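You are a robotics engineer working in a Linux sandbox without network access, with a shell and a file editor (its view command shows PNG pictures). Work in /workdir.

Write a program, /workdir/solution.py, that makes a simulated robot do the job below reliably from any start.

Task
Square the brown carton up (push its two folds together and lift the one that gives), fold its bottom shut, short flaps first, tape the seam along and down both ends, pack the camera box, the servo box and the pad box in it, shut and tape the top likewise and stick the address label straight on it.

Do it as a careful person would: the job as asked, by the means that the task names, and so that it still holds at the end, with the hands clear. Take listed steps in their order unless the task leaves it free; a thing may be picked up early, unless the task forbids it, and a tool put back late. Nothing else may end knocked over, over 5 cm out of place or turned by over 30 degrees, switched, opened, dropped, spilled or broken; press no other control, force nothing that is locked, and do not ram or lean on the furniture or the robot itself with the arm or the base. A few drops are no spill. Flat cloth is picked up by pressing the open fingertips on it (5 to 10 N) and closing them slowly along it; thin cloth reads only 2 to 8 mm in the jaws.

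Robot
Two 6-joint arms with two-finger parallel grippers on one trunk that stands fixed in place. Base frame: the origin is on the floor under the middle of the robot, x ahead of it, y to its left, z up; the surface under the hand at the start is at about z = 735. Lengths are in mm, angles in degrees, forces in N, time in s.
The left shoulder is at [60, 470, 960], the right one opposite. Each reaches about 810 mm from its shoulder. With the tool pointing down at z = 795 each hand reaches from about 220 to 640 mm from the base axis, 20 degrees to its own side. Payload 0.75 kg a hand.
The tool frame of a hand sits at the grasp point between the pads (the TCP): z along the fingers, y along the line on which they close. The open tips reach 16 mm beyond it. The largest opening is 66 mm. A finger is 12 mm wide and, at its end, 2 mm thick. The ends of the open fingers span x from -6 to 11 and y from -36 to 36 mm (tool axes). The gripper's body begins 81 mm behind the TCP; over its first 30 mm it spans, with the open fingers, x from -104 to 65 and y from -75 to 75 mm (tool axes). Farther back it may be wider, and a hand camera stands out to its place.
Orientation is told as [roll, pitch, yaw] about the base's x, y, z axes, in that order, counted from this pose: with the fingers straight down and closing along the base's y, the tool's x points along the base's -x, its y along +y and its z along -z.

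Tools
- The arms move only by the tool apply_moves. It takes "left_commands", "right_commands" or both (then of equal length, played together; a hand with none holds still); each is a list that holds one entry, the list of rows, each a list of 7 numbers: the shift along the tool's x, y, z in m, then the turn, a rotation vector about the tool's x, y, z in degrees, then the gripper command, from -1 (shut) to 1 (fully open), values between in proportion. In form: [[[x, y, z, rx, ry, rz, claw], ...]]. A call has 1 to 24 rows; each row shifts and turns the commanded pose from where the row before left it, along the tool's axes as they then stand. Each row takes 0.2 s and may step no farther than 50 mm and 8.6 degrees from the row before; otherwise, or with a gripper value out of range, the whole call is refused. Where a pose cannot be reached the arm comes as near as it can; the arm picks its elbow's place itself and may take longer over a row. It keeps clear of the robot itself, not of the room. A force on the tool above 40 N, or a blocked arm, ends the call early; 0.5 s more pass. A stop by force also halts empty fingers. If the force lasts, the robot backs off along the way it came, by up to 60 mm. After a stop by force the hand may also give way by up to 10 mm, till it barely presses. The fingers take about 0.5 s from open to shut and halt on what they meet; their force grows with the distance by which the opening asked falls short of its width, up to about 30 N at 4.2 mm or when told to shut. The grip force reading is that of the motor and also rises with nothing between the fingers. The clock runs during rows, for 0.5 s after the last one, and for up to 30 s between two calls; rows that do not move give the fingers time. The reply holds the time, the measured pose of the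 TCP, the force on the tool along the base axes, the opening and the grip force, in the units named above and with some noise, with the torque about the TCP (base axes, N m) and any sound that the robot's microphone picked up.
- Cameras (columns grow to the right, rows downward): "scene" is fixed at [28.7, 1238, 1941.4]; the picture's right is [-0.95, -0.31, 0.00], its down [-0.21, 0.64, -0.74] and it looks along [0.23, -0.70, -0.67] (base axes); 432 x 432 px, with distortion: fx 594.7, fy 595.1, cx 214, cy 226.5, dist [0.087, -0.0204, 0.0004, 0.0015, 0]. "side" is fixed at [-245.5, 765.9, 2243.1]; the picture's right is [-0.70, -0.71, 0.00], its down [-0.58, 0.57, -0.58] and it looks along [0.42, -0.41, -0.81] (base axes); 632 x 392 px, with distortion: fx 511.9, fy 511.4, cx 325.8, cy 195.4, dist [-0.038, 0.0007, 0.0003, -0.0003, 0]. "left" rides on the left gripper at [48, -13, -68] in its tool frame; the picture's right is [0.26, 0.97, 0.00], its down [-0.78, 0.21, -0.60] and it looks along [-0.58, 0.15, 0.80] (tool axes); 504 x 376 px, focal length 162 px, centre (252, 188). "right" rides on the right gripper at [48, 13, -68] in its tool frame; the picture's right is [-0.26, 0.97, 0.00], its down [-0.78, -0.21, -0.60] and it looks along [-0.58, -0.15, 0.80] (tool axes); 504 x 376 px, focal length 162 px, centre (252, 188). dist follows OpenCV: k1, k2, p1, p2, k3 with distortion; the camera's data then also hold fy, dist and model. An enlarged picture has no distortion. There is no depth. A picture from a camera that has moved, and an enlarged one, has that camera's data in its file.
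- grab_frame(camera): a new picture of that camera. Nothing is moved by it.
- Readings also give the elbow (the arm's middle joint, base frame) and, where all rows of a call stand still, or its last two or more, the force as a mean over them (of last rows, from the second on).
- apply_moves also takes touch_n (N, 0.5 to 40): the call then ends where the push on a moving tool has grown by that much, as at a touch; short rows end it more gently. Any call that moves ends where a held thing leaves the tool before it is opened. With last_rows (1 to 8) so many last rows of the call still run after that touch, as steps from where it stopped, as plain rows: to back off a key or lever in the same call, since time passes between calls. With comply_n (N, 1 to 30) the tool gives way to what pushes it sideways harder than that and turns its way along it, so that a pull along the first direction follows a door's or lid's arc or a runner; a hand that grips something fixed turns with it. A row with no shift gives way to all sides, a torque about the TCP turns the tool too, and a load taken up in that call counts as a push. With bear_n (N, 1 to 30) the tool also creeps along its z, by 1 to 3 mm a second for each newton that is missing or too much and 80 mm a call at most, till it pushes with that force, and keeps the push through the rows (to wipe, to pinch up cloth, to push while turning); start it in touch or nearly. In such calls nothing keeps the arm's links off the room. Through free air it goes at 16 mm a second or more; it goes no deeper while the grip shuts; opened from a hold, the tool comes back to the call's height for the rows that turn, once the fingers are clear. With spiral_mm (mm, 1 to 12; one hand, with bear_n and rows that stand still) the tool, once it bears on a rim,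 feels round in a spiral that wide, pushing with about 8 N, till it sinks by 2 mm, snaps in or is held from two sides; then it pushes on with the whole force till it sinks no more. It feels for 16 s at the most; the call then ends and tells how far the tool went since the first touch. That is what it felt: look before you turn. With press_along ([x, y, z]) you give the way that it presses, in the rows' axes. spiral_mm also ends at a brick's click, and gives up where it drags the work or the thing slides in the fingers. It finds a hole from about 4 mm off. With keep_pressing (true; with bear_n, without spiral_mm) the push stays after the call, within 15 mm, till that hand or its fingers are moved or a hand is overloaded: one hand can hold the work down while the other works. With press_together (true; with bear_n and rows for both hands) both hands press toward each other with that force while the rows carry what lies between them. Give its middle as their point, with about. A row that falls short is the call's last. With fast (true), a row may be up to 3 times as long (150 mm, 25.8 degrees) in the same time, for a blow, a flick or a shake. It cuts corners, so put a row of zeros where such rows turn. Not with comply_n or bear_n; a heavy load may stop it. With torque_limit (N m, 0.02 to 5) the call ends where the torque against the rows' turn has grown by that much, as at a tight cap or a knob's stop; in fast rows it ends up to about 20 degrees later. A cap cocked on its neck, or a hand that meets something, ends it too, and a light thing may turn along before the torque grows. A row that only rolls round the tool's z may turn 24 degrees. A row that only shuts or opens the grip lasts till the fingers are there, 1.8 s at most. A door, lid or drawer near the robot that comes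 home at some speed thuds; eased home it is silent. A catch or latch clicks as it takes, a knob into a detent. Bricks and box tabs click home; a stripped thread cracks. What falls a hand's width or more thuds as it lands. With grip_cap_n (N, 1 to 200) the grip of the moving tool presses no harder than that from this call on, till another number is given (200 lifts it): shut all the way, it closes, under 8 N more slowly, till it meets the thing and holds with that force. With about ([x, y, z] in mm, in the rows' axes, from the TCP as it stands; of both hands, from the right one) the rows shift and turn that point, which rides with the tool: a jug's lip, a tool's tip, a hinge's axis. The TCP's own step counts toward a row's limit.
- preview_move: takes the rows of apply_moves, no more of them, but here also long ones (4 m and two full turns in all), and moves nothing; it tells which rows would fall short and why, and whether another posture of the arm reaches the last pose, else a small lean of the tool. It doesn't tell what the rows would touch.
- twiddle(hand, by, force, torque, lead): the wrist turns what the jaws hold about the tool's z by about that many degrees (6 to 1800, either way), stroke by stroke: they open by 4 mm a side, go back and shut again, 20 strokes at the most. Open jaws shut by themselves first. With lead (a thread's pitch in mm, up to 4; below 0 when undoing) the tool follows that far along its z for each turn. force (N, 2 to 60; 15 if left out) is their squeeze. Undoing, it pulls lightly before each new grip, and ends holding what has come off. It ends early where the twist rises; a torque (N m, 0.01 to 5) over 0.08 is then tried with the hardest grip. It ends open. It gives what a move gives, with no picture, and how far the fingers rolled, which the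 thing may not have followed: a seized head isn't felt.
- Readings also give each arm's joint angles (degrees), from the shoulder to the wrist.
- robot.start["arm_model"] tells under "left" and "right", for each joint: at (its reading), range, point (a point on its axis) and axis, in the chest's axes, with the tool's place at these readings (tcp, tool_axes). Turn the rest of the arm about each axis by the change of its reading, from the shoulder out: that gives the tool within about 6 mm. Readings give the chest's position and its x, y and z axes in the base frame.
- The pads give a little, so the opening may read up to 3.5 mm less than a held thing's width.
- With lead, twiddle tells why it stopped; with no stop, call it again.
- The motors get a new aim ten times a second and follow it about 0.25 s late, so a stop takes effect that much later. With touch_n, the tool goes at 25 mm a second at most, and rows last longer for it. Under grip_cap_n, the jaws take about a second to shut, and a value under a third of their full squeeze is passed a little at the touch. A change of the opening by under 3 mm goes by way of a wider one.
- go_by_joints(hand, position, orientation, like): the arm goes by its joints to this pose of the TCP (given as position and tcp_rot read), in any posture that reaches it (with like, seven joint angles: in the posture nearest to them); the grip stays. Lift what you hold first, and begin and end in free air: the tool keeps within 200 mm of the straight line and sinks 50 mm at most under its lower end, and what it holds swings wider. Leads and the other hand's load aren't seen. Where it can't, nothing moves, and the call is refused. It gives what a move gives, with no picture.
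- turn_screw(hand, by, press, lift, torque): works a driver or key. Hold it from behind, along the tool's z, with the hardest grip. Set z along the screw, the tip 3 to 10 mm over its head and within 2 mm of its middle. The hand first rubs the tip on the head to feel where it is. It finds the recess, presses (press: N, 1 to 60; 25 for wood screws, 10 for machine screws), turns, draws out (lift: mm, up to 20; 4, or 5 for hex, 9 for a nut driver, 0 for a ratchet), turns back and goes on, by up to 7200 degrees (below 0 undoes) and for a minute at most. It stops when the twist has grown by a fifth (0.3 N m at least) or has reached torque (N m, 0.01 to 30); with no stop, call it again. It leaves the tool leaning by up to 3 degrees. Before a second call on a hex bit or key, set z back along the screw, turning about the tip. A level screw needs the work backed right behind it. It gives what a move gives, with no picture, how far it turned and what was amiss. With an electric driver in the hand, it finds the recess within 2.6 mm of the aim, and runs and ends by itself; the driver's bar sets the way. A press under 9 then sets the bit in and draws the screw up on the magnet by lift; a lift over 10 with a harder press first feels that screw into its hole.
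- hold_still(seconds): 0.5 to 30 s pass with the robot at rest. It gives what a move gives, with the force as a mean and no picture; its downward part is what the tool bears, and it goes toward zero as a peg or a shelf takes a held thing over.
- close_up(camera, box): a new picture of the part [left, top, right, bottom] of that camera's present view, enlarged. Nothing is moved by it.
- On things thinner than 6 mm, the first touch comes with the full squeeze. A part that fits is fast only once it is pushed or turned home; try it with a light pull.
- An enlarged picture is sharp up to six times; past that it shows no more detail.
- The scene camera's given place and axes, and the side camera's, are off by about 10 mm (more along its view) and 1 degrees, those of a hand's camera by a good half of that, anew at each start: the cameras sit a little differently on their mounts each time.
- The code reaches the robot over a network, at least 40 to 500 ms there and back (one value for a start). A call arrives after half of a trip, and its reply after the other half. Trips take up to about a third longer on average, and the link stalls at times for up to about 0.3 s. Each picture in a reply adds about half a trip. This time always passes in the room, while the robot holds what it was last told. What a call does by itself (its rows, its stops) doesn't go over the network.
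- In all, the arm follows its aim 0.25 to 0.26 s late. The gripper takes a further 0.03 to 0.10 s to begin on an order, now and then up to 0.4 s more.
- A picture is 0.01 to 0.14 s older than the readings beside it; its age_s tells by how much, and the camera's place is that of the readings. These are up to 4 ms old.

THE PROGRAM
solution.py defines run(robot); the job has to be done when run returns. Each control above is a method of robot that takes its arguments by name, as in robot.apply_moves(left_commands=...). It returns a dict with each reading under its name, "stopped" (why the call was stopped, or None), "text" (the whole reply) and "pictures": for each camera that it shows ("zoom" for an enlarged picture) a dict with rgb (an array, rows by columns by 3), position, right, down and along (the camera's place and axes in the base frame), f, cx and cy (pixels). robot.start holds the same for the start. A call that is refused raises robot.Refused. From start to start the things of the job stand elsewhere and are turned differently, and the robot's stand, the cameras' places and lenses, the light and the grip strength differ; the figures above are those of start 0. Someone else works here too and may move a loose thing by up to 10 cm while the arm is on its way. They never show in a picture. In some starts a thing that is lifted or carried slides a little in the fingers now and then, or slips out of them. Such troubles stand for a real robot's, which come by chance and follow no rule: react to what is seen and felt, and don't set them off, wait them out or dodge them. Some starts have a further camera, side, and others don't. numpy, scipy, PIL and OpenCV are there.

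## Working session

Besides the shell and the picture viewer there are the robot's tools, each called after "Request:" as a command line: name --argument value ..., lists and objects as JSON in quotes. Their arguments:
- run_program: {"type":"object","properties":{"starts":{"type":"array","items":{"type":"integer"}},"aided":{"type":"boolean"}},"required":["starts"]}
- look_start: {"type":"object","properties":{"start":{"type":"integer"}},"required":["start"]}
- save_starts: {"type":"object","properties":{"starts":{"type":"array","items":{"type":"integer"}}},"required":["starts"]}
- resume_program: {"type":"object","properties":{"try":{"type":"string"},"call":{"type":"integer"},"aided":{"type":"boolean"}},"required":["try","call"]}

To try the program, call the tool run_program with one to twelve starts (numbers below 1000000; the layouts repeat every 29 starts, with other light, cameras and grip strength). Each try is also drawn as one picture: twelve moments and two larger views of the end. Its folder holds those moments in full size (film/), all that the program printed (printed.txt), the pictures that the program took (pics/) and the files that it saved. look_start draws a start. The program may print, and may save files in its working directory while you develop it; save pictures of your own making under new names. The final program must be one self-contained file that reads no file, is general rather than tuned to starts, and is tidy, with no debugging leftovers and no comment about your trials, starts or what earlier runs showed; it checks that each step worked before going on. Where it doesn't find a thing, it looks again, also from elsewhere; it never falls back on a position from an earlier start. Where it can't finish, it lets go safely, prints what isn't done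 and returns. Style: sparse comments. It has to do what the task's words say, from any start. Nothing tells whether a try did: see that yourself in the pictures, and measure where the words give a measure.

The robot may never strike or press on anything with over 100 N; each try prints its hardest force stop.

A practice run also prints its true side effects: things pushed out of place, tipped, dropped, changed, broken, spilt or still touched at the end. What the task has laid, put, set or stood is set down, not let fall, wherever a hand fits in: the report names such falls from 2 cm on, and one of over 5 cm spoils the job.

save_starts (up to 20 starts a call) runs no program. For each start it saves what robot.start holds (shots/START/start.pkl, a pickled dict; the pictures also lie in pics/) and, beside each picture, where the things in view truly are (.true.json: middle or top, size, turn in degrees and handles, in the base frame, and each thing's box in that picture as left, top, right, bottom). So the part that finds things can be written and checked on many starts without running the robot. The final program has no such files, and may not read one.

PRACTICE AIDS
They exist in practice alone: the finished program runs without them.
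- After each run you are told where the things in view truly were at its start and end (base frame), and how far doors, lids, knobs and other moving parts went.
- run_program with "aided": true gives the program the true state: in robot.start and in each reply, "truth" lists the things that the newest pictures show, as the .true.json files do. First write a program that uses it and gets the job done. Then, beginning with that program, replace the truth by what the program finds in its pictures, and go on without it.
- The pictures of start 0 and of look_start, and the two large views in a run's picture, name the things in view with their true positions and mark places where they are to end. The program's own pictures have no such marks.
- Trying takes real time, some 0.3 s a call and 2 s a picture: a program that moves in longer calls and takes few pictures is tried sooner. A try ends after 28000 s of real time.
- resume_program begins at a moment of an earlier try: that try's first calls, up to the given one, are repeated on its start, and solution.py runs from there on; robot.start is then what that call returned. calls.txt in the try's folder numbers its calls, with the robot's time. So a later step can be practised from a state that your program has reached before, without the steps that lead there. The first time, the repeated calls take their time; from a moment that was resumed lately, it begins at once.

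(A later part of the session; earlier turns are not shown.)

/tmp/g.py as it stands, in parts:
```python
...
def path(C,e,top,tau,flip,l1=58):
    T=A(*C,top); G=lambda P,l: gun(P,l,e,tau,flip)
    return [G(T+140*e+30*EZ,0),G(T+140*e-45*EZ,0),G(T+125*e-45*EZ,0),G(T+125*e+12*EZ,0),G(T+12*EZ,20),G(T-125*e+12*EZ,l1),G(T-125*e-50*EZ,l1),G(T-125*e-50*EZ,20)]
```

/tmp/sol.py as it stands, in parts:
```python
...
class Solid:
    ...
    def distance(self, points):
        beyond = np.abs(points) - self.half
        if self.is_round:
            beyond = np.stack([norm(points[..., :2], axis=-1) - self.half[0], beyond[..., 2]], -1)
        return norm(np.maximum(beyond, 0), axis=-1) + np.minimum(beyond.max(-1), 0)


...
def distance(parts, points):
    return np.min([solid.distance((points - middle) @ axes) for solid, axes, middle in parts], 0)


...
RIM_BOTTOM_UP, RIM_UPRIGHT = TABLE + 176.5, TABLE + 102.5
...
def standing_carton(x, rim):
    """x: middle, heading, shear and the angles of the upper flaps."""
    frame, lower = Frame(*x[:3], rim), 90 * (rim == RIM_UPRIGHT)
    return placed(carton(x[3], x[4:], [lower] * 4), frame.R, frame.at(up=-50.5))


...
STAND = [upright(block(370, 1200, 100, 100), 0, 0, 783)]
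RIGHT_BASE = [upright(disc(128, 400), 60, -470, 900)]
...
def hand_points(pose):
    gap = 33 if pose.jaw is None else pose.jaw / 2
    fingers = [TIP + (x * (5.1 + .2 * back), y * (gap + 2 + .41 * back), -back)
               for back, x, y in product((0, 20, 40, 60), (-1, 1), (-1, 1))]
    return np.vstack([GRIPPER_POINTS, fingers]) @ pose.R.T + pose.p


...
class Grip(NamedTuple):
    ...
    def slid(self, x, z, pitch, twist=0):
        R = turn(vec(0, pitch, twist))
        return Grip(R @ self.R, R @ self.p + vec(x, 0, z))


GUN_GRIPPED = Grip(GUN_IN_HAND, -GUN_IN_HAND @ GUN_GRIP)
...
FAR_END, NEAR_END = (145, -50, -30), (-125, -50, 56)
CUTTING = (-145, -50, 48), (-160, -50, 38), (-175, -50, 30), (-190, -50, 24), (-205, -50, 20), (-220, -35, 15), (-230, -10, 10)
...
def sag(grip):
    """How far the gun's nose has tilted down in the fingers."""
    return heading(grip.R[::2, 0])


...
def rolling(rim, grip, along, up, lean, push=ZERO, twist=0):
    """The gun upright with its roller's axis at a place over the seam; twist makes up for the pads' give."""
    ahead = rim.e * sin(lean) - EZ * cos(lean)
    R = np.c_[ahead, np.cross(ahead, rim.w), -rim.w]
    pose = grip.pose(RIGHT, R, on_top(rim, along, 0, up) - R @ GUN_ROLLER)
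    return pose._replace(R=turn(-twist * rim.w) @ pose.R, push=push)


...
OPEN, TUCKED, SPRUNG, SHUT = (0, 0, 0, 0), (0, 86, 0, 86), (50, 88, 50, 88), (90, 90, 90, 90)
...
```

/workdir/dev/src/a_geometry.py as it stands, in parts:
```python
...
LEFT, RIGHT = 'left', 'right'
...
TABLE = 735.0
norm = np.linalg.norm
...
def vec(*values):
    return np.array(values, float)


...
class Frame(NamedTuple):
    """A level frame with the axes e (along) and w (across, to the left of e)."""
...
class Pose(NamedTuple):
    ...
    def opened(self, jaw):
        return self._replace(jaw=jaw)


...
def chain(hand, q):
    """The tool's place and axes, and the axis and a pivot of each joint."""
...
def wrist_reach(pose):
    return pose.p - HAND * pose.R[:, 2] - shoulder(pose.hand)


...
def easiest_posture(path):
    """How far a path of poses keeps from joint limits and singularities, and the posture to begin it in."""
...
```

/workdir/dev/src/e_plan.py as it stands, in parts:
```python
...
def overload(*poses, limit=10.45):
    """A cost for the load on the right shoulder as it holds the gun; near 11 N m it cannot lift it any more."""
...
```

```bash
cd /workdir && W=220 dev/L 105_start9 17 17 | head -70; sed -n 500,556p dev/src/f_job.py; sed -n 140,157p dev/src/f_job.py
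```

```text
## 105_start9/log.txt
===== 17 tape the top, call 593, 805s, cpu 27
   locate (412 -8 -39.2) [50.8 87.6 51.6 87.8] TRUE (406 -7 -38) z787 bT=51 fB=90 fT=50 lT=88 lW=89 rT=88
   find tape gun (542 -173 -10.9) TRUE [537.0, -168.0, 764.0] -10.0 tilt 0
   in_hand sag 15.0 [ 39.4 -16.5   3.1] force 33.1 [[0.61], [0.74], [0.45], [0.73], [0.44], [0.16], [0.79], [0.83], [0.23], [0.84], [0.37], [0.22]]
   in_hand sag 15.0 [ 39.4 -16.5   3.1] force 33.1 [[0.73], [0.71], [0.61], [0.45], [0.15], [0.14], [0.83], [0.82], [0.78], [0.3], [0.22], [0.17]]
   in_hand sag 15.0 [ 39.4 -16.5   3.1] force 32.2 [[0.7], [0.75], [0.62], [0.28], [0.12], [0.07], [0.73], [0.7], [0.68], [0.42], [0.18], [0.08]]
   in_hand sag 15.0 [ 39.4 -16.5   3.1] force 32.9 [[0.58], [0.66], [0.61], [0.28], [0.13], [0.08], [0.7], [0.71], [0.68], [0.43], [0.21], [0.14]]
   in_hand sag 15.0 [ 39.4 -16.5   3.1] force 33.4 [[0.68], [0.63], [0.63], [0.26], [0.17], [0.06], [0.71], [0.71], [0.71], [0.34], [0.23], [0.16]]
   in_hand sag 15.0 [ 39.4 -16.5   3.1] force 33.2 [[0.77], [0.79], [0.65], [0.36], [0.17], [0.12], [0.68], [0.69], [0.67], [0.37], [0.22], [0.14]]
   in_hand sag 15.0 [ 39.4 -16.5   3.1] force 32.9 [[0.62], [0.67], [0.67], [0.35], [0.17], [0.1], [0.69], [0.69], [0.69], [0.28], [0.17], [0.1]]
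   in_hand sag 15.0 [ 39.4 -16.5   3.1] force 32.9 [[0.68], [0.8], [0.8], [0.65], [0.15], [0.12], [0.77], [0.81], [0.79], [0.24], [0.19], [0.14]]
   in_hand sag 13.6 [ 39.8 -16.5   1.3] force 33.5 [[0.72], [0.74], [0.77], [0.43], [0.15], [0.1], [0.77], [0.32], [0.8], [0.4], [0.17], [0.13]]
   in_hand sag 13.6 [ 39.8 -16.5   1.3] force 33.0 [[0.68], [0.66], [0.76], [0.57], [0.13], [0.05], [0.82], [0.82], [0.86], [0.29], [0.2], [0.14]]
   in_hand sag 15.5 [ 39.6 -16.5   2.7] force 33.0 [[0.85], [0.9], [0.84], [0.68], [0.18], [0.1], [0.87], [0.87], [0.87], [0.58], [0.37], [0.18]]
   find tape gun (540 -171 -10.9) TRUE [536.0, -166.0, 764.0] -10.0 tilt 0
   in_hand sag 20.4 [ 41.  -16.5   6.8] force 32.9 [[0.57], [0.67], [0.46], [0.83], [0.81], [0.13], [0.45], [0.68], [0.28], [0.76], [0.76], [0.44]]
   in_hand sag 22.4 [ 40.3 -16.5   8.4] force 32.9 [[0.83], [0.82], [0.64], [0.8], [0.14], [0.11], [0.75], [0.75], [0.73], [0.58], [0.28], [0.19]]
   in_hand sag 22.4 [ 40.3 -16.5   8.4] force 32.9 [[0.72], [0.71], [0.73], [0.36], [0.09], [0.08], [0.9], [0.9], [0.9], [0.48], [0.24], [0.16]]
   in_hand sag 22.4 [ 40.3 -16.5   8.4] force 33.4 [[0.69], [0.7], [0.65], [0.59], [0.14], [0.1], [0.9], [0.92], [0.9], [0.54], [0.2], [0.23]]
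   in_hand sag 21.1 [ 40.4 -16.5   8.4] force 33.0 [[0.78], [0.8], [0.82], [0.2], [0.17], [0.05], [0.89], [0.85], [0.88], [0.3], [0.32], [0.16]]
   in_hand sag 21.1 [ 40.4 -16.5   8.4] force 33.2 [[0.85], [0.81], [0.82], [0.79], [0.16], [0.06], [0.86], [0.81], [0.83], [0.35], [0.25], [0.15]]
   in_hand sag 18.8 [ 43.5 -16.5   3.1] force 32.8 [[0.77], [0.86], [0.89], [0.88], [0.17], [0.08], [0.78], [0.78], [0.78], [0.23], [0.2], [0.15]]
   in_hand sag 18.8 [ 43.5 -16.5   3.1] force 33.0 [[0.72], [0.84], [0.82], [0.79], [0.15], [0.13], [0.76], [0.76], [0.75], [0.37], [0.27], [0.17]]
   in_hand sag 17.4 [ 43.3 -16.5   1.3] force 32.4 [[0.87], [0.84], [0.88], [0.8], [0.17], [0.08], [0.71], [0.72], [0.72], [0.38], [0.25], [0.15]]
   in_hand sag 17.1 [ 39.9 -16.5   5. ] force 32.8 [[0.66], [0.61], [0.61], [0.67], [0.14], [0.08], [0.76], [0.77], [0.63], [0.45], [0.24], [0.2]]
   in_hand sag 24.4 [ 40.7 -16.5   9.7] force 32.6 [[0.93], [0.95], [0.91], [0.98], [0.2], [0.13], [0.9], [0.9], [0.9], [0.61], [0.41], [0.25]]
   find tape gun (539 -172 -10.6) TRUE [535.0, -167.0, 764.0] -10.0 tilt 0
   in_hand sag 16.5 [ 38.9 -16.5   5.5] force 33.1 [[0.64], [0.71], [0.59], [0.73], [0.73], [0.18], [0.63], [0.82], [0.43], [0.8], [0.37], [0.24]]
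   in_hand sag 16.5 [ 38.9 -16.5   5.5] force 33.1 [[0.76], [0.75], [0.62], [0.35], [0.11], [0.09], [0.83], [0.82], [0.65], [0.39], [0.24], [0.18]]
   in_hand sag 16.5 [ 38.9 -16.5   5.5] force 32.3 [[0.68], [0.67], [0.62], [0.48], [0.14], [0.1], [0.81], [0.79], [0.79], [0.36], [0.22], [0.16]]
   in_hand sag 16.5 [ 38.9 -16.5   5.5] force 33.4 [[0.56], [0.56], [0.55], [0.54], [0.11], [0.08], [0.77], [0.71], [0.73], [0.49], [0.21], [0.12]]
   in_hand sag 14.4 [ 38.3 -16.5   5.8] force 33.2 [[0.68], [0.65], [0.66], [0.41], [0.12], [0.11], [0.72], [0.72], [0.74], [0.39], [0.23], [0.2]]
   in_hand sag 16.5 [ 39.2 -16.5   5. ] force 33.0 [[0.73], [0.63], [0.68], [0.66], [0.16], [0.08], [0.78], [0.75], [0.69], [0.33], [0.26], [0.17]]
   in_hand sag 16.5 [ 39.2 -16.5   5. ] force 32.7 [[0.75], [0.75], [0.68], [0.52], [0.15], [0.08], [0.78], [0.78], [0.73], [0.19], [0.23], [0.18]]
   in_hand sag 16.5 [ 39.2 -16.5   5. ] force 33.1 [[0.65], [0.68], [0.66], [0.67], [0.14], [0.1], [0.7], [0.75], [0.72], [0.33], [0.14], [0.12]]
   in_hand sag 15.2 [ 39.1 -16.5   4.4] force 33.2 [[0.73], [0.75], [0.79], [0.31], [0.14], [0.1], [0.77], [0.78], [0.83], [0.27], [0.16], [0.12]]
   in_hand sag 15.2 [ 39.1 -16.5   4.4] force 33.0 [[0.75], [0.76], [0.61], [0.33], [0.11], [0.09], [0.85], [0.82], [0.76], [0.33], [0.21], [0.17]]
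   in_hand sag 25.0 [ 39.9 -16.5  11. ] force 33.6 [[0.91], [0.95], [0.93], [1.0], [0.19], [0.14], [0.87], [0.89], [0.45], [0.58], [0.51], [0.23]]
   TROUBLE the gun does not stay firm in the fingers ['tape:1874', 'take_gun:1788']
   locate (412 -8 -39.2) [51.5 87.4 52.  87.5] TRUE (406 -7 -38) z787 bT=51 fB=90 fT=50 lB=90 lT=88 lW=89 rT=88
   locate (412 -8 -39.2) [51.7 87.3 52.  87. ] TRUE (406 -7 -38) z787 bT=51 fB=90 fT=50 lT=88 lW=89 rT=88
   find tape gun (539 -172 -10.7) TRUE [534.0, -167.0, 764.0] -10.0 tilt 0
   in_hand sag 15.7 [ 38.5 -16.5   4.2] force 33.3 [[0.53], [0.73], [0.47], [0.73], [0.25], [0.17], [0.6], [0.83], [0.24], [0.84], [0.44], [0.22]]
   in_hand sag 15.7 [ 38.5 -16.5   4.2] force 33.3 [[0.68], [0.68], [0.47], [0.15], [0.17], [0.09], [0.79], [0.82], [0.78], [0.43], [0.17], [0.17]]
   in_hand sag 15.7 [ 38.5 -16.5   4.2] force 33.0 [[0.63], [0.6], [0.56], [0.58], [0.12], [0.12], [0.72], [0.73], [0.71], [0.42], [0.18], [0.16]]
   in_hand sag 15.7 [ 38.5 -16.5   4.2] force 32.8 [[0.63], [0.61], [0.56], [0.62], [0.15], [0.06], [0.68], [0.71], [0.67], [0.45], [0.21], [0.16]]
   in_hand sag 14.0 [ 38.1 -16.5   5. ] force 32.3 [[0.63], [0.6], [0.6], [0.27], [0.12], [0.05], [0.61], [0.52], [0.7], [0.41], [0.2], [0.12]]
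   in_hand sag 16.0 [ 38.4 -16.5   4.6] force 33.0 [[0.76], [0.79], [0.68], [0.67], [0.18], [0.08], [0.71], [0.71], [0.66], [0.38], [0.22], [0.16]]
   in_hand sag 16.0 [ 38.4 -16.5   4.6] force 33.7 [[0.71], [0.73], [0.71], [0.61], [0.16], [0.12], [0.73], [0.73], [0.68], [0.32], [0.2], [0.12]]
   in_hand sag 14.8 [ 38.6 -16.5   2.5] force 32.9 [[0.74], [0.74], [0.81], [0.69], [0.12], [0.08], [0.71], [0.73], [0.75], [0.19], [0.14], [0.11]]
   in_hand sag 14.8 [ 38.6 -16.5   2.5] force 32.8 [[0.69], [0.78], [0.69], [0.38], [0.15], [0.1], [0.75], [0.78], [0.79], [0.36], [0.25], [0.1]]
   in_hand sag 14.8 [ 38.6 -16.5   2.5] force 32.7 [[0.69], [0.72], [0.65], [0.61], [0.2], [0.05], [0.83], [0.84], [0.8], [0.31], [0.19], [0.15]]
   in_hand sag 22.3 [ 38.9 -16.5   8.2] force 33.4 [[0.91], [0.87], [0.91], [0.94], [0.24], [0.16], [0.86], [0.88], [0.88], [0.57], [0.58], [0.15]]
   find tape gun (540 -171 -10.7) TRUE [536.0, -167.0, 764.0] -10.0 tilt 0
   in_hand sag 8.5 [ 37.4 -16.5  -1. ] force 33.0 [[0.61], [0.73], [0.61], [0.73], [0.24], [0.12], [0.54], [0.67], [0.49], [0.22], [0.18], [0.13]]
   in_hand sag 8.5 [ 37.4 -16.5  -1. ] force 33.0 [[0.71], [0.71], [0.62], [0.23], [0.18], [0.1], [0.67], [0.71], [0.57], [0.27], [0.13], [0.2]]
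   in_hand sag 8.5 [ 37.4 -16.5  -1. ] force 33.0 [[0.67], [0.67], [0.6], [0.26], [0.15], [0.09], [0.68], [0.69], [0.63], [0.29], [0.16], [0.07]]
   in_hand sag 8.5 [ 37.4 -16.5  -1. ] force 32.6 [[0.67], [0.61], [0.54], [0.24], [0.15], [0.08], [0.64], [0.62], [0.53], [0.32], [0.16], [0.09]]
   in_hand sag 8.5 [ 37.4 -16.5  -1. ] force 33.1 [[0.63], [0.62], [0.51], [0.27], [0.17], [0.07], [0.52], [0.5], [0.43], [0.24], [0.17], [0.1]]
   in_hand sag 8.5 [ 37.4 -16.5  -1. ] force 32.8 [[0.78], [0.76], [0.62], [0.32], [0.18], [0.13], [0.53], [0.49], [0.55], [0.29], [0.18], [0.14]]
   in_hand sag 8.5 [ 37.4 -16.5  -1. ] force 32.8 [[0.79], [0.82], [0.73], [0.23], [0.27], [0.14], [0.56], [0.49], [0.61], [0.38], [0.17], [0.18]]
   in_hand sag 8.5 [ 37.4 -16.5  -1. ] force 33.0 [[0.75], [0.8], [0.72], [0.32], [0.29], [0.14], [0.63], [0.36], [0.65], [0.3], [0.15], [0.12]]
   in_hand sag 8.5 [ 37.4 -16.5  -1. ] force 32.9 [[0.76], [0.78], [0.83], [0.41], [0.21], [0.11], [0.66], [0.46], [0.68], [0.34], [0.19], [0.11]]
   in_hand sag 7.0 [ 36.8 -16.5  -2.2] force 32.8 [[0.74], [0.73], [0.58], [0.16], [0.12], [0.11], [0.66], [0.67], [0.54], [0.29], [0.31], [0.17]]
   in_hand sag 7.0 [ 36.8 -16.5  -2.2] force 33.3 [[0.77], [0.74], [0.74], [0.27], [0.19], [0.15], [0.82], [0.78], [0.8], [0.32], [0.35], [0.23]]
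   in_hand sag 9.1 [ 39.8 -16.5  -1.4] force 32.9 [[0.78], [0.78], [0.59], [0.18], [0.15], [0.14], [0.84], [0.83], [0.65], [0.37], [0.23], [0.18]]
   in_hand sag 9.1 [ 39.8 -16.5  -1.4] force 33.2 [[0.74], [0.74], [0.79], [0.2], [0.1], [0.11], [0.79], [0.79], [0.83], [0.34], [0.18], [0.07]]
   in_hand sag 12.8 [ 42.2 -16.5  -1.2] force 33.1 [[0.83], [0.88], [0.83], [0.76], [0.37], [0.16], [0.87], [0.87], [0.77], [0.57], [0.46], [0.33]]
   locate (412 -8 -39.1) [84.7 90.  86.3 90. ] TRUE (406 -7 -38) z787 bT=90 fB=90 fT=90 lB=90 lT=90 lW=89 rT=90
    def grip_gun(self):
        gun = self.come_near('tape gun', lambda gun: [gripping(gun, 90), gripping(gun), gripping(gun, 180)])
        self.go(gripping(gun, 30), speed=100)
        self.trim(RIGHT)
        self.go(gripping(gun), speed=60)
        if not 17 < self.jaws(RIGHT, 0) < 26:
            self.jaws(RIGHT, 40)
            raise Trouble('the handle is not between the fingers')
        self.held[RIGHT] = 'tape gun', GUN_GRIPPED
        self.arms[RIGHT].weight = GUN_WEIGHT

    def lower_gun(self):
        """Sets the gun down; if it sags, the table turns it back in the fingers."""
        rest, grip = self.gun_rest, self.held[RIGHT][1]
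        down = laying_down(rest, grip, 0)
        self.go(laying_down(rest, grip, 1, 30), laying_down(rest, grip, 1, 10))
        self.go(*[laying_down(rest, grip, share) for share in (1, .75, .5, .25)], down.moved(-3 * EZ), speed=40)
        self.forget_load(RIGHT)
        self.go(down.moved(-EZ), speed=25)
        self.jaws(RIGHT, 40)
        self.note('tape gun', rest)
        self.go(down.moved(130 * EZ))

    def right_gun(self):
        """Points the hand more and more upward, till the gun's own weight has turned it back in the fingers."""
        ready = self.arms[RIGHT].q
        for tilt in range(24, 81, 8):
            if sag(self.gun_grip()) < 8:
                break
            self.swing(RIGHT, np.r_[WRIST_OVER[:3], 0, -10 - tilt, 0])
            self.wait(1.5)
        self.swing(RIGHT, ready)

    def take_gun(self):
        """Stands the gun up beyond the carton; if it stays askew in the fingers, it is laid down and gripped anew."""
        stations = (170, 70, 0), FAR_END, (125, 12, 0), (0, 12, 12), (-125, 12, 58), NEAR_END
        _, ready = easiest_posture([rolling(self.carton, GUN_GRIPPED, *at) for at in stations])
        for _ in range(3):
            self.grip_gun()
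            self.go(self.arms[RIGHT].goal.moved(180 * EZ))
            self.swing(RIGHT, WRIST_OVER, ready)
            if sag(self.gun_grip()) > 8:
                self.right_gun()
            if abs(sag(self.gun_grip())) < 13:
                return
            self.put_gun()
        raise Trouble('the gun does not stay firm in the fingers')

    def put_gun(self):
        rim, hand = self.carton, self.arms[RIGHT].goal
        if hand.R[2, 2] > -.8:
            along = (hand.p + hand.R @ (GUN_GRIPPED.p + GUN_GRIPPED.R @ GUN_ROLLER) - rim.at()) @ rim.e
            self.go(*[rolling(rim, GUN_GRIPPED, at, 70, 0) for at in (np.clip(1.3 * along, -180, 170), 170)], speed=120)
            self.swing(RIGHT, WRIST_OVER, postures(gripping(self.gun_rest, 180))[0])
        self.gun_grip()
        self.lower_gun()

    def check_hold(self, hand):
        if self.opening(hand) < 12:
            raise Trouble(f'the {self.held[hand][0]} has slipped out of the fingers')

    def gun_grip(self):
        """The grip on the gun, which may have slid and tilted in the fingers."""
        self.check_hold(RIGHT)
        (name, grip), view, tool = self.held[RIGHT], self.view(RIGHT), self.pose(RIGHT)
        fits = [fit([view], lambda x: placed(placed(parts, *grip.slid(*x)), tool.R, tool.p), look,
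                    (along, 0, pitch, 0), (6, 3, 6, 1), (12, 8, 4, 2, 1))
                for (parts, look), (along, pitch) in product(HELD_GUN, SLIPS)]
        x, support = max(fits, key=lambda f: f[1][0] - .003 * abs(f[0][2]))
        if support[0] > .35 and np.abs(x[:3]).max() > 1.2:
            grip = grip.slid(*x[:3])
        self.held[RIGHT], self.arms[RIGHT].contact = (name, grip), grip.p + grip.R @ GUN_ROLLER
        return grip
```

```bash
cd /workdir && for d in runs/09[0-9]_* runs/10[0-9]_*; do [ -f $d/log.txt ] && grep -q in_hand $d/log.txt && { echo -n "$(basename $d): "; awk '/^===== (8|17) /{printf "\n   [%s] ", $2} /find tape gun/{printf "| "} /in_hand sag/{printf "%.0f ", $3; f=$0} /TROUBLE/{printf "T "} END{split(f,a,"force "); split(a[2],b," "); print " F", b[1]}' $d/log.txt; }; done; sed -n 195,240p dev/src/d_poses.py; sed -n 556,648p dev/src/f_job.py
```

```text
090_start5: 
   [8] | | | | | | | T  F 
092_start16: 
   [17] | T  F 
093_start10: | | 
   [8] | 
   [17] |  F 
093_start5: | 
   [8] | T | | T | T  F 
093_start6: | | 
   [8] | T 
   [17] |  F 
093_start8: | 
   [8] | T T 
   [17] |  F 
093_start9: | | 
   [8] | T T T  F 
096_start15: | | | | | | | T | | T | |  F 
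096_start5: | | | | | | | | |  F 
097_start5: 
   [8] |  F 
099_start5: 
   [8] |  F 
100_start5: 
   [8] | T | T | T  F 
101_start5:  F 
103_start1: | | 
   [8] | 
   [17] |  F 
103_start12: | T 
   [8] | T T T T  F 
103_start13: | 
   [8] | 
   [17] | | T | T | T  F 
103_start5: | 
   [8] | T 
   [17] | T T T  F 
103_start9: | | 
   [8] | T T T T T  F 
105_start12: | 
   [8] | 42 49 49 48 48 47 47 47 47 38 38 | 6 6 6 9 9 20 
   [17] | 2 2 2 6 6 21  F 33.4
105_start15: | 
   [8] | 9 9 9 9 6 9 9 14 14 50 
   [17] | 26 26 26 26 26 20 12 0 0 0 6 7 29  F 22.8
105_start5: | 
   [8] | 51 51 31 20 13 -1 -1 -1 4 4 50 
   [17] | | 51 51 28 16 11 3 2 2 6 6 51  F 21.8
105_start9: | | 6 
   [8] | 15 15 15 15 15 15 16 15 15 13 25 | 6 6 6 8 8 14 
   [17] | 15 15 15 15 15 15 15 15 14 14 16 | 20 22 22 22 21 21 19 19 17 17 24 | 16 16 16 16 14 16 16 16 15 15 25 T | 16 16 16 16 14 16 16 15 15 15 22 | 8 8 8 8 8 8 8 8 8 7 7 9 9 13  F 33.1


class Grip(NamedTuple):
    """A held thing's axes and origin in the tool's frame."""
    R: np.ndarray
    p: np.ndarray

    def pose(self, hand, R, origin, jaw=None):
        """The hand's pose that gives the thing these axes and this origin."""
        tool = R @ self.R.T
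        return Pose(hand, origin - tool @ self.p, tool, jaw)

    def slid(self, x, z, pitch, twist=0):
        R = turn(vec(0, pitch, twist))
        return Grip(R @ self.R, R @ self.p + vec(x, 0, z))


GUN_GRIPPED = Grip(GUN_IN_HAND, -GUN_IN_HAND @ GUN_GRIP)
GUN_WEIGHT = 4.2
# The roller's stations: along the carton, above its top, and the gun's lean.
FAR_END, NEAR_END = (145, -50, -30), (-125, -50, 56)
CUTTING = (-145, -50, 48), (-160, -50, 38), (-175, -50, 30), (-190, -50, 24), (-205, -50, 20), (-220, -35, 15), (-230, -10, 10)
WRIST_OVER = vec(25, -5, 105, -25, 10, -20)


def sag(grip):
    """How far the gun's nose has tilted down in the fingers."""
    return heading(grip.R[::2, 0])


def laying_down(rest, grip, share, up=0):
    """The upright hand, with the gun's nose on the table and a share of its sag about the fingertips still left."""
    back = turn(sag(grip) * EY)
    true = Grip(back @ grip.R, back @ (grip.p - TIP) + TIP)
    nose, down = true.p + true.R @ GUN_NOSE - TIP, true.pose(RIGHT, rest.R, rest.at(up=up))
    return down.moved(down.R @ (nose - turn(-share * max(sag(grip), 0) * EY) @ nose))


def rolling(rim, grip, along, up, lean, push=ZERO, twist=0):
    """The gun upright with its roller's axis at a place over the seam; twist makes up for the pads' give."""
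    ahead = rim.e * sin(lean) - EZ * cos(lean)
    R = np.c_[ahead, np.cross(ahead, rim.w), -rim.w]
    pose = grip.pose(RIGHT, R, on_top(rim, along, 0, up) - R @ GUN_ROLLER)
    return pose._replace(R=turn(-twist * rim.w) @ pose.R, push=push)



    def roll(self, *stations, push=ZERO, twist=0, deeper=ZERO, speed=25):
        """Moves the roller through (along, up, lean) stations, and tells whether tape was heard to run."""
        poses, rips = [rolling(self.carton, self.held[RIGHT][1], *at, push, twist) for at in stations], self.heard.count('rip')
        self.go(*[pose._replace(p=pose.p + deeper) for pose in poses], speed=speed)
        return self.heard.count('rip') > rips

    def lay_on_wall(self, along, heights, lean, force, twist):
        """Rolls over an end wall till the tape takes. The weaker the grip, the farther the wrist has to twist."""
        stations, sign = [(along, up, lean) for up in np.linspace(*heights, 7)], -np.sign(along)
        inward, twist = sign * self.carton.e, twist + lack(self.reply['right_gripper_force'], 33)
        for extra in 0, 3, 6:
            bearing = dict(push=force * inward, twist=sign * (twist + extra), deeper=extra * inward)
            self.roll(stations[0], deeper=-min(extra, 3) * inward)
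            self.roll(stations[0], **bearing)
            if self.roll(*stations[1:], **bearing):
                return
        raise Trouble('the tape does not take')

    def lay_on_seam(self, *stations, speed=40):
        ran = self.roll(*[(along, 10, lean) for along, lean in stations], push=-8 * EZ, speed=speed)
        if not ran or 'snap' in self.heard:
            raise Trouble('the tape does not run unbroken along the seam')

    def tape_far_end(self):
        _, low, lean = FAR_END
        self.roll((160, 40, -5), FAR_END, speed=150)
        self.gun_grip()
        self.roll((135, low, lean), speed=50)
        self.lay_on_wall(125, (low, -7), lean, 5.5, 5)
        self.heard.clear()
        self.roll((127, -7, lean))
        self.roll((127, 18, -20), (105, 18, 0), speed=40)

    def tape_seam(self):
        rim = self.carton
        self.gun_grip()
        self.roll((105, 12, 0))
        self.lay_on_seam((105, 0), (85, 4), (65, 8), speed=25)
        self.go(holding(rim, 0), holding(rim, 40).moved(-15 * rim.e), speed=60)
        self.go(steadying(rim, 60).moved(70 * rim.w - 40 * rim.e))
        for stretch in ((65, 8), (20, 11)), ((20, 11), (-30, 14)), ((-30, 14), (-70, 19)):
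            self.lay_on_seam(*stretch)
        self.go(steadying(rim, 30), steadying(rim, 0), steadying(rim, -2, 15), speed=80)
        self.lay_on_seam((-70, 19), (-105, 25))

    def tape_near_end(self):
        """Rolls the tape down the near wall and draws it over the blade."""
        along, low, lean = NEAR_END
        self.roll((-108, 14, 30), (-130, 14, 50), (-130, -16, lean), speed=40)
        self.gun_grip()
        self.lay_on_wall(along, (-16, low), lean, 5, 7)
        self.roll((-132, low, lean), speed=40)
        for station in CUTTING:
            self.roll(station, speed=60)
            if 'snap' in self.heard[-1:]:
                return
        raise Trouble('the tape is not cut')

    def tape_contrasts(self, rim):
        """How far the tape's hue stands out from the card, thrice along the seam and at both ends."""
        patches = [(rim.at(along, 0, CARD), EZ) for along in (-75, 0, 75)]
        patches += [(rim.at(end * (END + CARD / 2), 0, -25), end * rim.e) for end in (-1, 1)]
        return [max(strip_contrast(view, *patch, rim.w) for view in self.carton_views) for patch in patches]

    def is_taped(self):
        self.approach(inspecting(self.carton))
        rim = self.locate(SHUT, SPRUNG)
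        return min(self.flaps[::2]) > 65 and min(self.tape_contrasts(rim)) > .02

    def tape(self, last):
        rim = self.locate(self.flaps, SPRUNG, SHUT)
        if min(self.flaps[::2]) > 65 and self.is_taped():
            return
        if rim.x < self.bench.edge + 45:
            raise Trouble('the carton is too near the edge to be pressed on')
        self.take_gun()
        self.approach(holding(rim, 90), holding(rim, 0))
        self.go(holding(rim, 10), speed=60)
        self.go(holding(rim, -1, 19), speed=30)
        self.tape_far_end()
        self.tape_seam()
        self.tape_near_end()
        self.go(steadying(rim, 0), steadying(rim, 60).moved(60 * rim.w))
        self.rest(LEFT)
        if last:
            _, self.gun_rest = last_rests(self.bench, self.gun_home).beside(rim, CARD)
        self.put_gun()
        if not self.is_taped():
            raise Trouble('the tape does not run along the seam and down both ends')

    # Packing
```

```bash
cd /workdir && sed -n 1,68p dev/src/e_plan.py && cat > /tmp/t3.py <<'EOF'
import sys; sys.path.insert(0,'/workdir/dev')
from pl import *
def load(p,q):
    axes,piv,_,_=chain(RIGHT,q) if False else (None,None,None,None)
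for rimz in (RIM_UPRIGHT, RIM_UPRIGHT+75):
  for st in ((383,-19,-38),(409,-47,-38),(400,-5,-35)):
    rim=Frame(*st,rimz)
    stations = (170, 70, 0), FAR_END, (125, 12, 0), (0, 12, 12), (-125, 12, 58), NEAR_END, *CUTTING
    c=standing_carton(vec(*rim[:3],90,*SHUT),rim.z)
    print(rimz,st)
    for s in (-10,0,10,15,20,25,30,40):
        g=GUN_GRIPPED.slid(0,0,-s)
        P=[rolling(rim,g,*at) for at in stations]
        e,q=easiest_posture(P)
        pts=np.vstack([hand_points(p.opened(20)) for p in P])
        print('   sag %.0f ease %.0f overload %.1f stand %.0f carton %.0f table %.0f'%(sag(g),e,overload(*P[:2],limit=9),distance(STAND+RIGHT_BASE,pts).min(),distance(c,pts).min(),pts[:,2].min()-TABLE), [int(norm(wrist_reach(p))) for p in P])
EOF
python3 /tmp/t3.py
```

```text
# ---------------------------------------------------------------- planning

def lack(value, wanted):
    return np.maximum(wanted - value, 0)


def overreach(poses, limit=588):
    return max(lack(limit, norm(wrist_reach(pose))) for pose in poses)


DRIFT = 9  # how far sliding and folding push the carton to the left


def gripping(gun, up=0):
    return GUN_GRIPPED.pose(RIGHT, gun.R, gun.at(up=up), 40)


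def overload(*poses, limit=10.45):
    """A cost for the load on the right shoulder as it holds the gun; near 11 N m it cannot lift it any more."""
    loads = []
    for pose in poses:
        q = postures(pose)[0]
        p, R, axes, pivots = chain(RIGHT, q)
        loads.append(6.3 * levers(RIGHT, q)[1] + torques(axes, pivots, p + 60 * R[:, 0], -GUN_WEIGHT * EZ)[1])
    return 60 * lack(limit, max(loads)) + 150 * lack(limit + .3, max(loads))


class GunRests:
    """Places for the gun: where it lies, or shifted and turned from there."""

    def __init__(self, bench, gun, shifts, extra_cost):
        self.places, self.costs, self.points = [], [], []
        for far, way, yaw in [(0, 0, 0), *product(shifts, range(-150, -29, 15), (0, -10, 10))]:
            place = Frame(*(gun.at() + far * level(way))[:2], gun.yaw + yaw, gun.z)
            points = np.vstack([hand_points(gripping(place)), edge_points(put(GUN_BODY, place))])
            crowding = lack(bench.gap(points, 'carton', 'tape gun', *BOXES).min(), 9) + lack(place.x, bench.edge + 40)
            self.places.append(place)
            self.points.append(points)
            self.costs.append((far > 0) * (4 + .15 * far + .1 * abs(yaw) + crowding ** 2) + extra_cost(place, far))

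    def beside(self, rim, height):
        """The lowest cost, and its place, beside a carton that rises so far above this rim."""
        carton = put([upright(block(LONG + 2 * CARD, SHORT + 2 * CARD, 300, 100), 0, 0, height - 150)], rim)
        costs = self.costs + 2 * lack(distance(carton, np.array(self.points)).min(1), 15)
        return costs.min(), self.places[costs.argmin()]


def last_rests(bench, home):
    """Where the gun may be left in the end: no farther than 5 cm from where it lay at first, if that can be."""
    return GunRests(bench, home, (18, 30, 42, 60), lambda place, far: .1 * overload(gripping(place)) + 30 * (far > 45))


def plan_station(bench, gun):
    """Where the carton is to stand for taping and packing, and where the gun is to rest meanwhile."""
    rests = GunRests(bench, gun, (20, 36, 60, 85, 290, 330, 370), lambda place, far: overload(gripping(place)))
    returns, plans = last_rests(bench, gun), []
    for x, y, slant in product(range(385, 446, 10), range(-70, 21, 10), (-3, -.5, 2)):
        rim = Frame(x, y, heading(vec(x, y, 0) - shoulder(RIGHT)) - 90 + slant, RIM_UPRIGHT)
        near_end, far_end = rolling(rim, GUN_GRIPPED, *NEAR_END), rolling(rim, GUN_GRIPPED, *FAR_END)
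        swept = np.vstack([carried_points(far_end, GUN_GRIPPED, GUN_BODY), hand_points(far_end)])
        cost, rest = rests.beside(rim, 114)
        cost += (overload(near_end, far_end, limit=10.15) + .5 * returns.beside(rim, CARD)[0]
                 + .25 * overreach([Pose(LEFT, rim.at(31, 10, -60), DOWN)], 594) + 4 * lack(x, bench.edge + 72)
                 + lack(bench.gap(swept, 'carton', 'tape gun', *BOXES).min(), 15) + .01 * abs(x - 400) + .1 * abs(slant))
        plans.append((cost, rim.shifted(0, -DRIFT)._replace(z=RIM_BOTTOM_UP), rest))
    return min(plans)[1:]


837.5 (383, -19, -38)
   sag -10 ease 25 overload 163.4 stand -6 carton 82 table 92 [415, 430, 388, 365, 441, 444, 445, 439, 437, 437, 439, 440, 438]
   sag 0 ease 26 overload 148.7 stand 4 carton 97 table 102 [421, 433, 390, 368, 457, 456, 455, 448, 443, 441, 443, 443, 442]
   sag 10 ease 21 overload 150.4 stand 12 carton 110 table 110 [435, 444, 400, 379, 478, 475, 473, 463, 457, 453, 454, 454, 453]
   sag 15 ease 13 overload 157.9 stand 17 carton 117 table 115 [445, 452, 408, 388, 491, 486, 484, 473, 466, 462, 462, 462, 461]
   sag 20 ease 5 overload 170.1 stand 21 carton 125 table 119 [456, 462, 418, 399, 505, 499, 497, 485, 477, 472, 472, 471, 470]
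   sag 25 ease -3 overload 186.9 stand 25 carton 133 table 123 [469, 473, 430, 411, 520, 513, 510, 498, 489, 483, 483, 482, 481]
   sag 30 ease 2 overload 208.2 stand 29 carton 141 table 127 [482, 485, 442, 425, 536, 528, 524, 511, 502, 496, 495, 494, 494]
   sag 40 ease 15 overload 263.7 stand 37 carton 145 table 135 [512, 513, 471, 455, 569, 559, 555, 541, 531, 524, 522, 521, 521]
837.5 (409, -47, -38)
   sag -10 ease 25 overload 213.3 stand -6 carton 82 table 92 [427, 445, 397, 359, 416, 419, 419, 414, 412, 412, 414, 414, 413]
   sag 0 ease 28 overload 203.3 stand 4 carton 97 table 102 [434, 450, 399, 361, 429, 429, 428, 421, 417, 415, 417, 417, 416]
   sag 10 ease 22 overload 209.5 stand 12 carton 110 table 110 [447, 462, 409, 372, 450, 447, 445, 436, 430, 427, 427, 428, 427]
   sag 15 ease 14 overload 219.1 stand 17 carton 117 table 115 [457, 470, 417, 380, 463, 458, 456, 446, 439, 435, 435, 436, 436]
   sag 20 ease 6 overload 233.1 stand 21 carton 125 table 119 [468, 480, 427, 391, 476, 470, 468, 457, 450, 445, 445, 445, 445]
   sag 25 ease -1 overload 251.6 stand 25 carton 133 table 123 [480, 492, 438, 403, 491, 484, 481, 470, 461, 457, 456, 456, 457]
   sag 30 ease 2 overload 274.3 stand 29 carton 141 table 127 [493, 504, 450, 416, 507, 498, 495, 483, 475, 470, 469, 469, 469]
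   sag 40 ease 18 overload 332.0 stand 37 carton 145 table 135 [522, 531, 478, 447, 539, 530, 526, 513, 504, 498, 496, 496, 497]
837.5 (400, -5, -35)
   sag -10 ease 23 overload 304.8 stand -6 carton 82 table 92 [449, 466, 421, 387, 441, 444, 444, 440, 437, 437, 439, 440, 439]
   sag 0 ease 26 overload 295.4 stand 4 carton 97 table 102 [455, 470, 423, 388, 454, 454, 453, 446, 442, 441, 442, 442, 441]
   sag 10 ease 19 overload 302.1 stand 12 carton 110 table 110 [469, 482, 432, 399, 474, 471, 469, 460, 455, 452, 452, 452, 452]
   sag 15 ease 12 overload 312.0 stand 17 carton 117 table 115 [478, 490, 440, 407, 486, 482, 479, 470, 463, 460, 460, 460, 460]
   sag 20 ease 4 overload 326.3 stand 21 carton 125 table 119 [488, 500, 450, 417, 500, 494, 491, 481, 474, 470, 470, 470, 470]
   sag 25 ease -2 overload 345.1 stand 25 carton 133 table 123 [500, 511, 461, 429, 514, 507, 504, 493, 486, 481, 481, 481, 481]
   sag 30 ease 4 overload 368.3 stand 29 carton 141 table 127 [513, 523, 473, 442, 529, 522, 518, 507, 499, 494, 493, 493, 493]
   sag 40 ease 18 overload 427.2 stand 37 carton 145 table 135 [542, 551, 501, 472, 562, 553, 549, 537, 527, 522, 520, 520, 521]
912.5 (383, -19, -38)
   sag -10 ease 36 overload 114.2 stand 69 carton 82 table 167 [438, 425, 402, 380, 447, 439, 442, 439, 438, 438, 441, 444, 447]
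   sag 0 ease 24 overload 100.3 stand 79 carton 97 table 177 [449, 434, 410, 389, 465, 455, 457, 452, 449, 448, 450, 453, 456]
   sag 10 ease 8 overload 105.5 stand 87 carton 110 table 185 [468, 450, 426, 407, 489, 477, 478, 472, 467, 465, 466, 469, 472]
   sag 15 ease -1 overload 115.6 stand 92 carton 117 table 190 [480, 460, 436, 418, 503, 490, 491, 484, 479, 476, 477, 479, 483]
   sag 20 ease -1 overload 130.8 stand 96 carton 125 table 194 [493, 472, 448, 431, 518, 504, 505, 497, 491, 488, 489, 491, 494]
   sag 25 ease 7 overload 150.9 stand 100 carton 133 table 198 [507, 485, 462, 445, 534, 519, 520, 511, 505, 502, 501, 504, 507]
   sag 30 ease 16 overload 175.9 stand 104 carton 141 table 202 [522, 499, 476, 460, 550, 535, 535, 527, 520, 516, 515, 517, 521]
   sag 40 ease 8 overload 239.6 stand 112 carton 145 table 210 [553, 529, 507, 492, 584, 568, 568, 558, 551, 546, 545, 547, 551]
912.5 (409, -47, -38)
   sag -10 ease 35 overload 167.6 stand 69 carton 82 table 167 [449, 441, 411, 374, 422, 414, 417, 414, 413, 413, 416, 419, 423]
   sag 0 ease 24 overload 158.7 stand 79 carton 97 table 177 [461, 451, 419, 383, 438, 428, 430, 426, 423, 423, 425, 428, 432]
   sag 10 ease 8 overload 168.5 stand 87 carton 110 table 185 [480, 467, 434, 400, 461, 449, 450, 445, 441, 440, 441, 444, 448]
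   sag 15 ease 1 overload 180.6 stand 92 carton 117 table 190 [491, 478, 444, 411, 475, 461, 463, 457, 453, 450, 451, 454, 459]
   sag 20 ease 1 overload 197.7 stand 96 carton 125 table 194 [503, 490, 456, 423, 490, 475, 476, 470, 465, 463, 463, 466, 471]
   sag 25 ease 8 overload 219.5 stand 100 carton 133 table 198 [517, 503, 469, 437, 505, 490, 491, 484, 479, 476, 476, 479, 484]
   sag 30 ease 16 overload 245.9 stand 104 carton 141 table 202 [532, 517, 483, 452, 522, 506, 506, 499, 494, 490, 490, 493, 498]
   sag 40 ease 19 overload 312.1 stand 112 carton 145 table 210 [562, 547, 514, 484, 556, 539, 539, 531, 525, 521, 521, 523, 528]
912.5 (400, -5, -35)
   sag -10 ease 32 overload 263.7 stand 69 carton 82 table 167 [471, 462, 434, 401, 447, 440, 442, 440, 438, 439, 441, 445, 448]
   sag 0 ease 22 overload 255.3 stand 79 carton 97 table 177 [481, 471, 441, 408, 462, 453, 455, 451, 448, 448, 449, 452, 456]
   sag 10 ease 6 overload 265.4 stand 87 carton 110 table 185 [499, 487, 456, 425, 485, 473, 474, 469, 465, 464, 465, 468, 472]
   sag 15 ease -0 overload 277.7 stand 92 carton 117 table 190 [510, 498, 466, 435, 498, 485, 486, 481, 476, 474, 475, 478, 482]
   sag 20 ease 2 overload 295.0 stand 96 carton 125 table 194 [523, 509, 478, 447, 512, 498, 500, 493, 489, 486, 487, 490, 494]
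   sag 25 ease 9 overload 317.2 stand 100 carton 133 table 198 [536, 522, 490, 461, 528, 513, 514, 507, 502, 499, 500, 502, 507]
   sag 30 ease 17 overload 344.1 stand 104 carton 141 table 202 [551, 536, 504, 476, 544, 529, 529, 522, 517, 514, 513, 516, 521]
   sag 40 ease 9 overload 412.2 stand 112 carton 145 table 210 [581, 566, 535, 508, 578, 561, 562, 554, 548, 544, 544, 546, 551]
```

```bash
cd /workdir && ls runs/105_start15/pics | wc -l; ls runs/105_start15/pics | sed 's/^[0-9]*_//' | sort | uniq -c; awk '{print $2}' runs/105_start15/calls.txt | sort | uniq -c | sort -rn | head; head -3 runs/105_start15/calls.txt; ls -l --time-style=full-iso runs/105_start15/ck_*.pkl | awk '{print $7, $9}' | head -20; ls -ld --time-style=full-iso runs/105_*; grep "=====" runs/105_start15/log.txt
```

```text
528
     68 left.json
     68 left.png
     80 right.json
     80 right.png
      1 scene.json
      1 scene.png
      1 side.json
      1 side.png
    114 zoom.json
    114 zoom.png
      2 824.0
      2 6.2
      2 542.9
      2 33.6
      2 29.6
      2 129.8
      2 101.2
      1 995.6
      1 990.2
      1 99.8
1 1.4 s go_by_joints
2 3.2 s go_by_joints
3 3.3 s grab_frame
16:48:55.307367223 runs/105_start15/ck_01.pkl
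16:48:55.309916874 runs/105_start15/ck_02.pkl
16:50:26.405503101 runs/105_start15/ck_03.pkl
16:53:07.410808581 runs/105_start15/ck_04.pkl
16:54:09.666427220 runs/105_start15/ck_05.pkl
16:55:40.593998816 runs/105_start15/ck_06.pkl
16:56:18.273409356 runs/105_start15/ck_07.pkl
16:57:13.877395887 runs/105_start15/ck_08.pkl
17:01:31.791859272 runs/105_start15/ck_09.pkl
17:02:16.525644558 runs/105_start15/ck_10.pkl
17:02:16.529113761 runs/105_start15/ck_11.pkl
17:02:53.447474487 runs/105_start15/ck_12.pkl
17:03:29.987428892 runs/105_start15/ck_13.pkl
17:04:05.420435856 runs/105_start15/ck_14.pkl
17:04:41.425326818 runs/105_start15/ck_15.pkl
17:05:48.575560518 runs/105_start15/ck_16.pkl
17:06:33.728924674 runs/105_start15/ck_17.pkl
17:10:51.564759253 runs/105_start15/ck_18.pkl
17:13:34.731859459 runs/105_start15/ck_19.pkl
drwxr-xr-x 4 agent agent 4096 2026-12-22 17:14:37.463504181 +0000 runs/105_start12
drwxr-xr-x 4 agent agent 4096 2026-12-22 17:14:16.991503317 +0000 runs/105_start15
drwxr-xr-x 4 agent agent 4096 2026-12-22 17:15:56.059507496 +0000 runs/105_start5
drwxr-xr-x 4 agent agent 4096 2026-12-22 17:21:52.747522541 +0000 runs/105_start9
===== 0 survey the bench, call 0, 0s, cpu 0
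===== 1 make room for the carton, call 85, 90s, cpu 8
===== 2 lay the carton ready, call 85, 90s, cpu 8
===== 3 square the carton, call 129, 145s, cpu 11
===== 4 stand it bottom up, call 182, 233s, cpu 13
===== 5 fold the short bottom flaps, call 207, 263s, cpu 14
===== 6 move it beside the gun, call 233, 315s, cpu 15
===== 7 fold the long bottom flaps, call 250, 335s, cpu 15
===== 8 tape the bottom, call 272, 366s, cpu 16
===== 9 turn it upright, call 352, 504s, cpu 19
===== 10 line it up, call 382, 543s, cpu 20
===== 11 open the top, call 382, 543s, cpu 20
===== 12 pack the camera box, call 406, 578s, cpu 21
===== 13 pack the servo box, call 429, 606s, cpu 22
===== 14 pack the pad box, call 452, 633s, cpu 22
===== 15 fold the short top flaps, call 476, 662s, cpu 23
===== 16 fold the long top flaps, call 504, 719s, cpu 24
===== 17 tape the top, call 528, 754s, cpu 25
===== 18 stick the label on, call 615, 898s, cpu 29
===== END call 687, 1016s
```

```bash
cd /workdir && nproc && sed -n 1,56p dev/src/c_motion.py && awk 'length>120{print FILENAME": "FNR": "length}' dev/src/*.py
```

```text
2
# ---------------------------------------------------------------- motion

GIVE = vec(.35, .28, .12, .8, .3, 4)  # degrees per N m
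DETOURS = (12, 0), (25, 0), (12, 25), (25, 25), (25, 50), (40, 50)


def claw(opening):
    return float(np.clip(opening / 33 - 1, -1, 1))


def between(q0, q1, step):
    count = int(np.abs(q1 - q0).max() / step) + 1
    return [q0 + t * (q1 - q0) for t in np.arange(1, count + 1) / count]


class Arm:
    """Turns true joint angles into commands that allow for the joints' offsets, sag and friction."""

    def __init__(self, hand, rig):
        self.hand, self.rig = hand, rig
        self.jaw, self.weight, self.contact = 66, 0, TIP
        self.way = np.zeros(6)

    def restart(self, q, command):
        self.q, self.command, self.trim, self.push = q, command, np.zeros(6), ZERO

    @property
    def goal(self):
        return forward(self.hand, self.q)._replace(jaw=self.jaw, push=self.push)

    def solve(self, pose, near):
        q = inverse(pose, near)
        if headroom(q) < 0 or norm(forward(self.hand, q).p - pose.p) > 2:
            raise Trouble(f'the {self.hand} hand cannot reach {pose.p.round()}')
        return q

    def corrected(self):
        p, R, axes, pivots = chain(self.hand, self.q)
        own, load = levers(self.hand, self.q), torques(axes, pivots, p + 60 * R[:, 0], -self.weight * EZ)
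        sag = own * vec(0, 1.05, .5, 5, 3, 0) + vec(.04, .2, .1, 0, -.08, .1) + GIVE * load
        friction = vec(.22, .4 + .75 * abs(own[1]) + .13 * abs(load[1]), .5, .22, .32, .3)
        lead = GIVE * torques(axes, pivots, p + R @ self.contact, self.push)
        q = self.q - self.rig[self.hand][6:] - sag + friction * self.way + self.trim + lead
        return np.clip(q, LOWEST + .3, HIGHEST - .3)

    def row(self, q, jaw, push):
        self.way = np.clip(self.way + (q - self.q) / .15, -1, 1)
        self.trim *= np.exp(-np.abs(q - self.q) / 10)
        self.q, self.jaw, self.push = q, jaw, push
        was, to = self.command, forward(self.hand, self.corrected())
        shift, swing = was.R.T @ (to.p - was.p), turn_between(was.R, to.R)
        shift, swing = shift / max(1, norm(shift) / 49.5), swing / max(1, norm(swing) / 8.55)
        self.command = Pose(self.hand, was.p + was.R @ shift, was.R @ turn(swing))
        return [*(shift / 1000).tolist(), *swing.tolist(), claw(jaw)]


dev/src/a_geometry.py: 176: 122
dev/src/b_vision.py: 316: 125
dev/src/c_motion.py: 123: 130
dev/src/c_motion.py: 138: 123
dev/src/d_poses.py: 20: 121
dev/src/d_poses.py: 99: 124
dev/src/d_poses.py: 216: 127
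dev/src/d_poses.py: 260: 131
dev/src/d_poses.py: 279: 122
dev/src/e_plan.py: 64: 121
dev/src/e_plan.py: 72: 126
dev/src/f_job.py: 93: 122
dev/src/f_job.py: 351: 124
dev/src/f_job.py: 369: 124
dev/src/f_job.py: 417: 123
dev/src/f_job.py: 423: 123
dev/src/f_job.py: 479: 130
dev/src/f_job.py: 559: 127
dev/src/f_job.py: 666: 124
dev/src/f_job.py: 790: 128
dev/src/f_job.py: 791: 128
dev/src/f_job.py: 795: 138
dev/src/f_job.py: 799: 130
```

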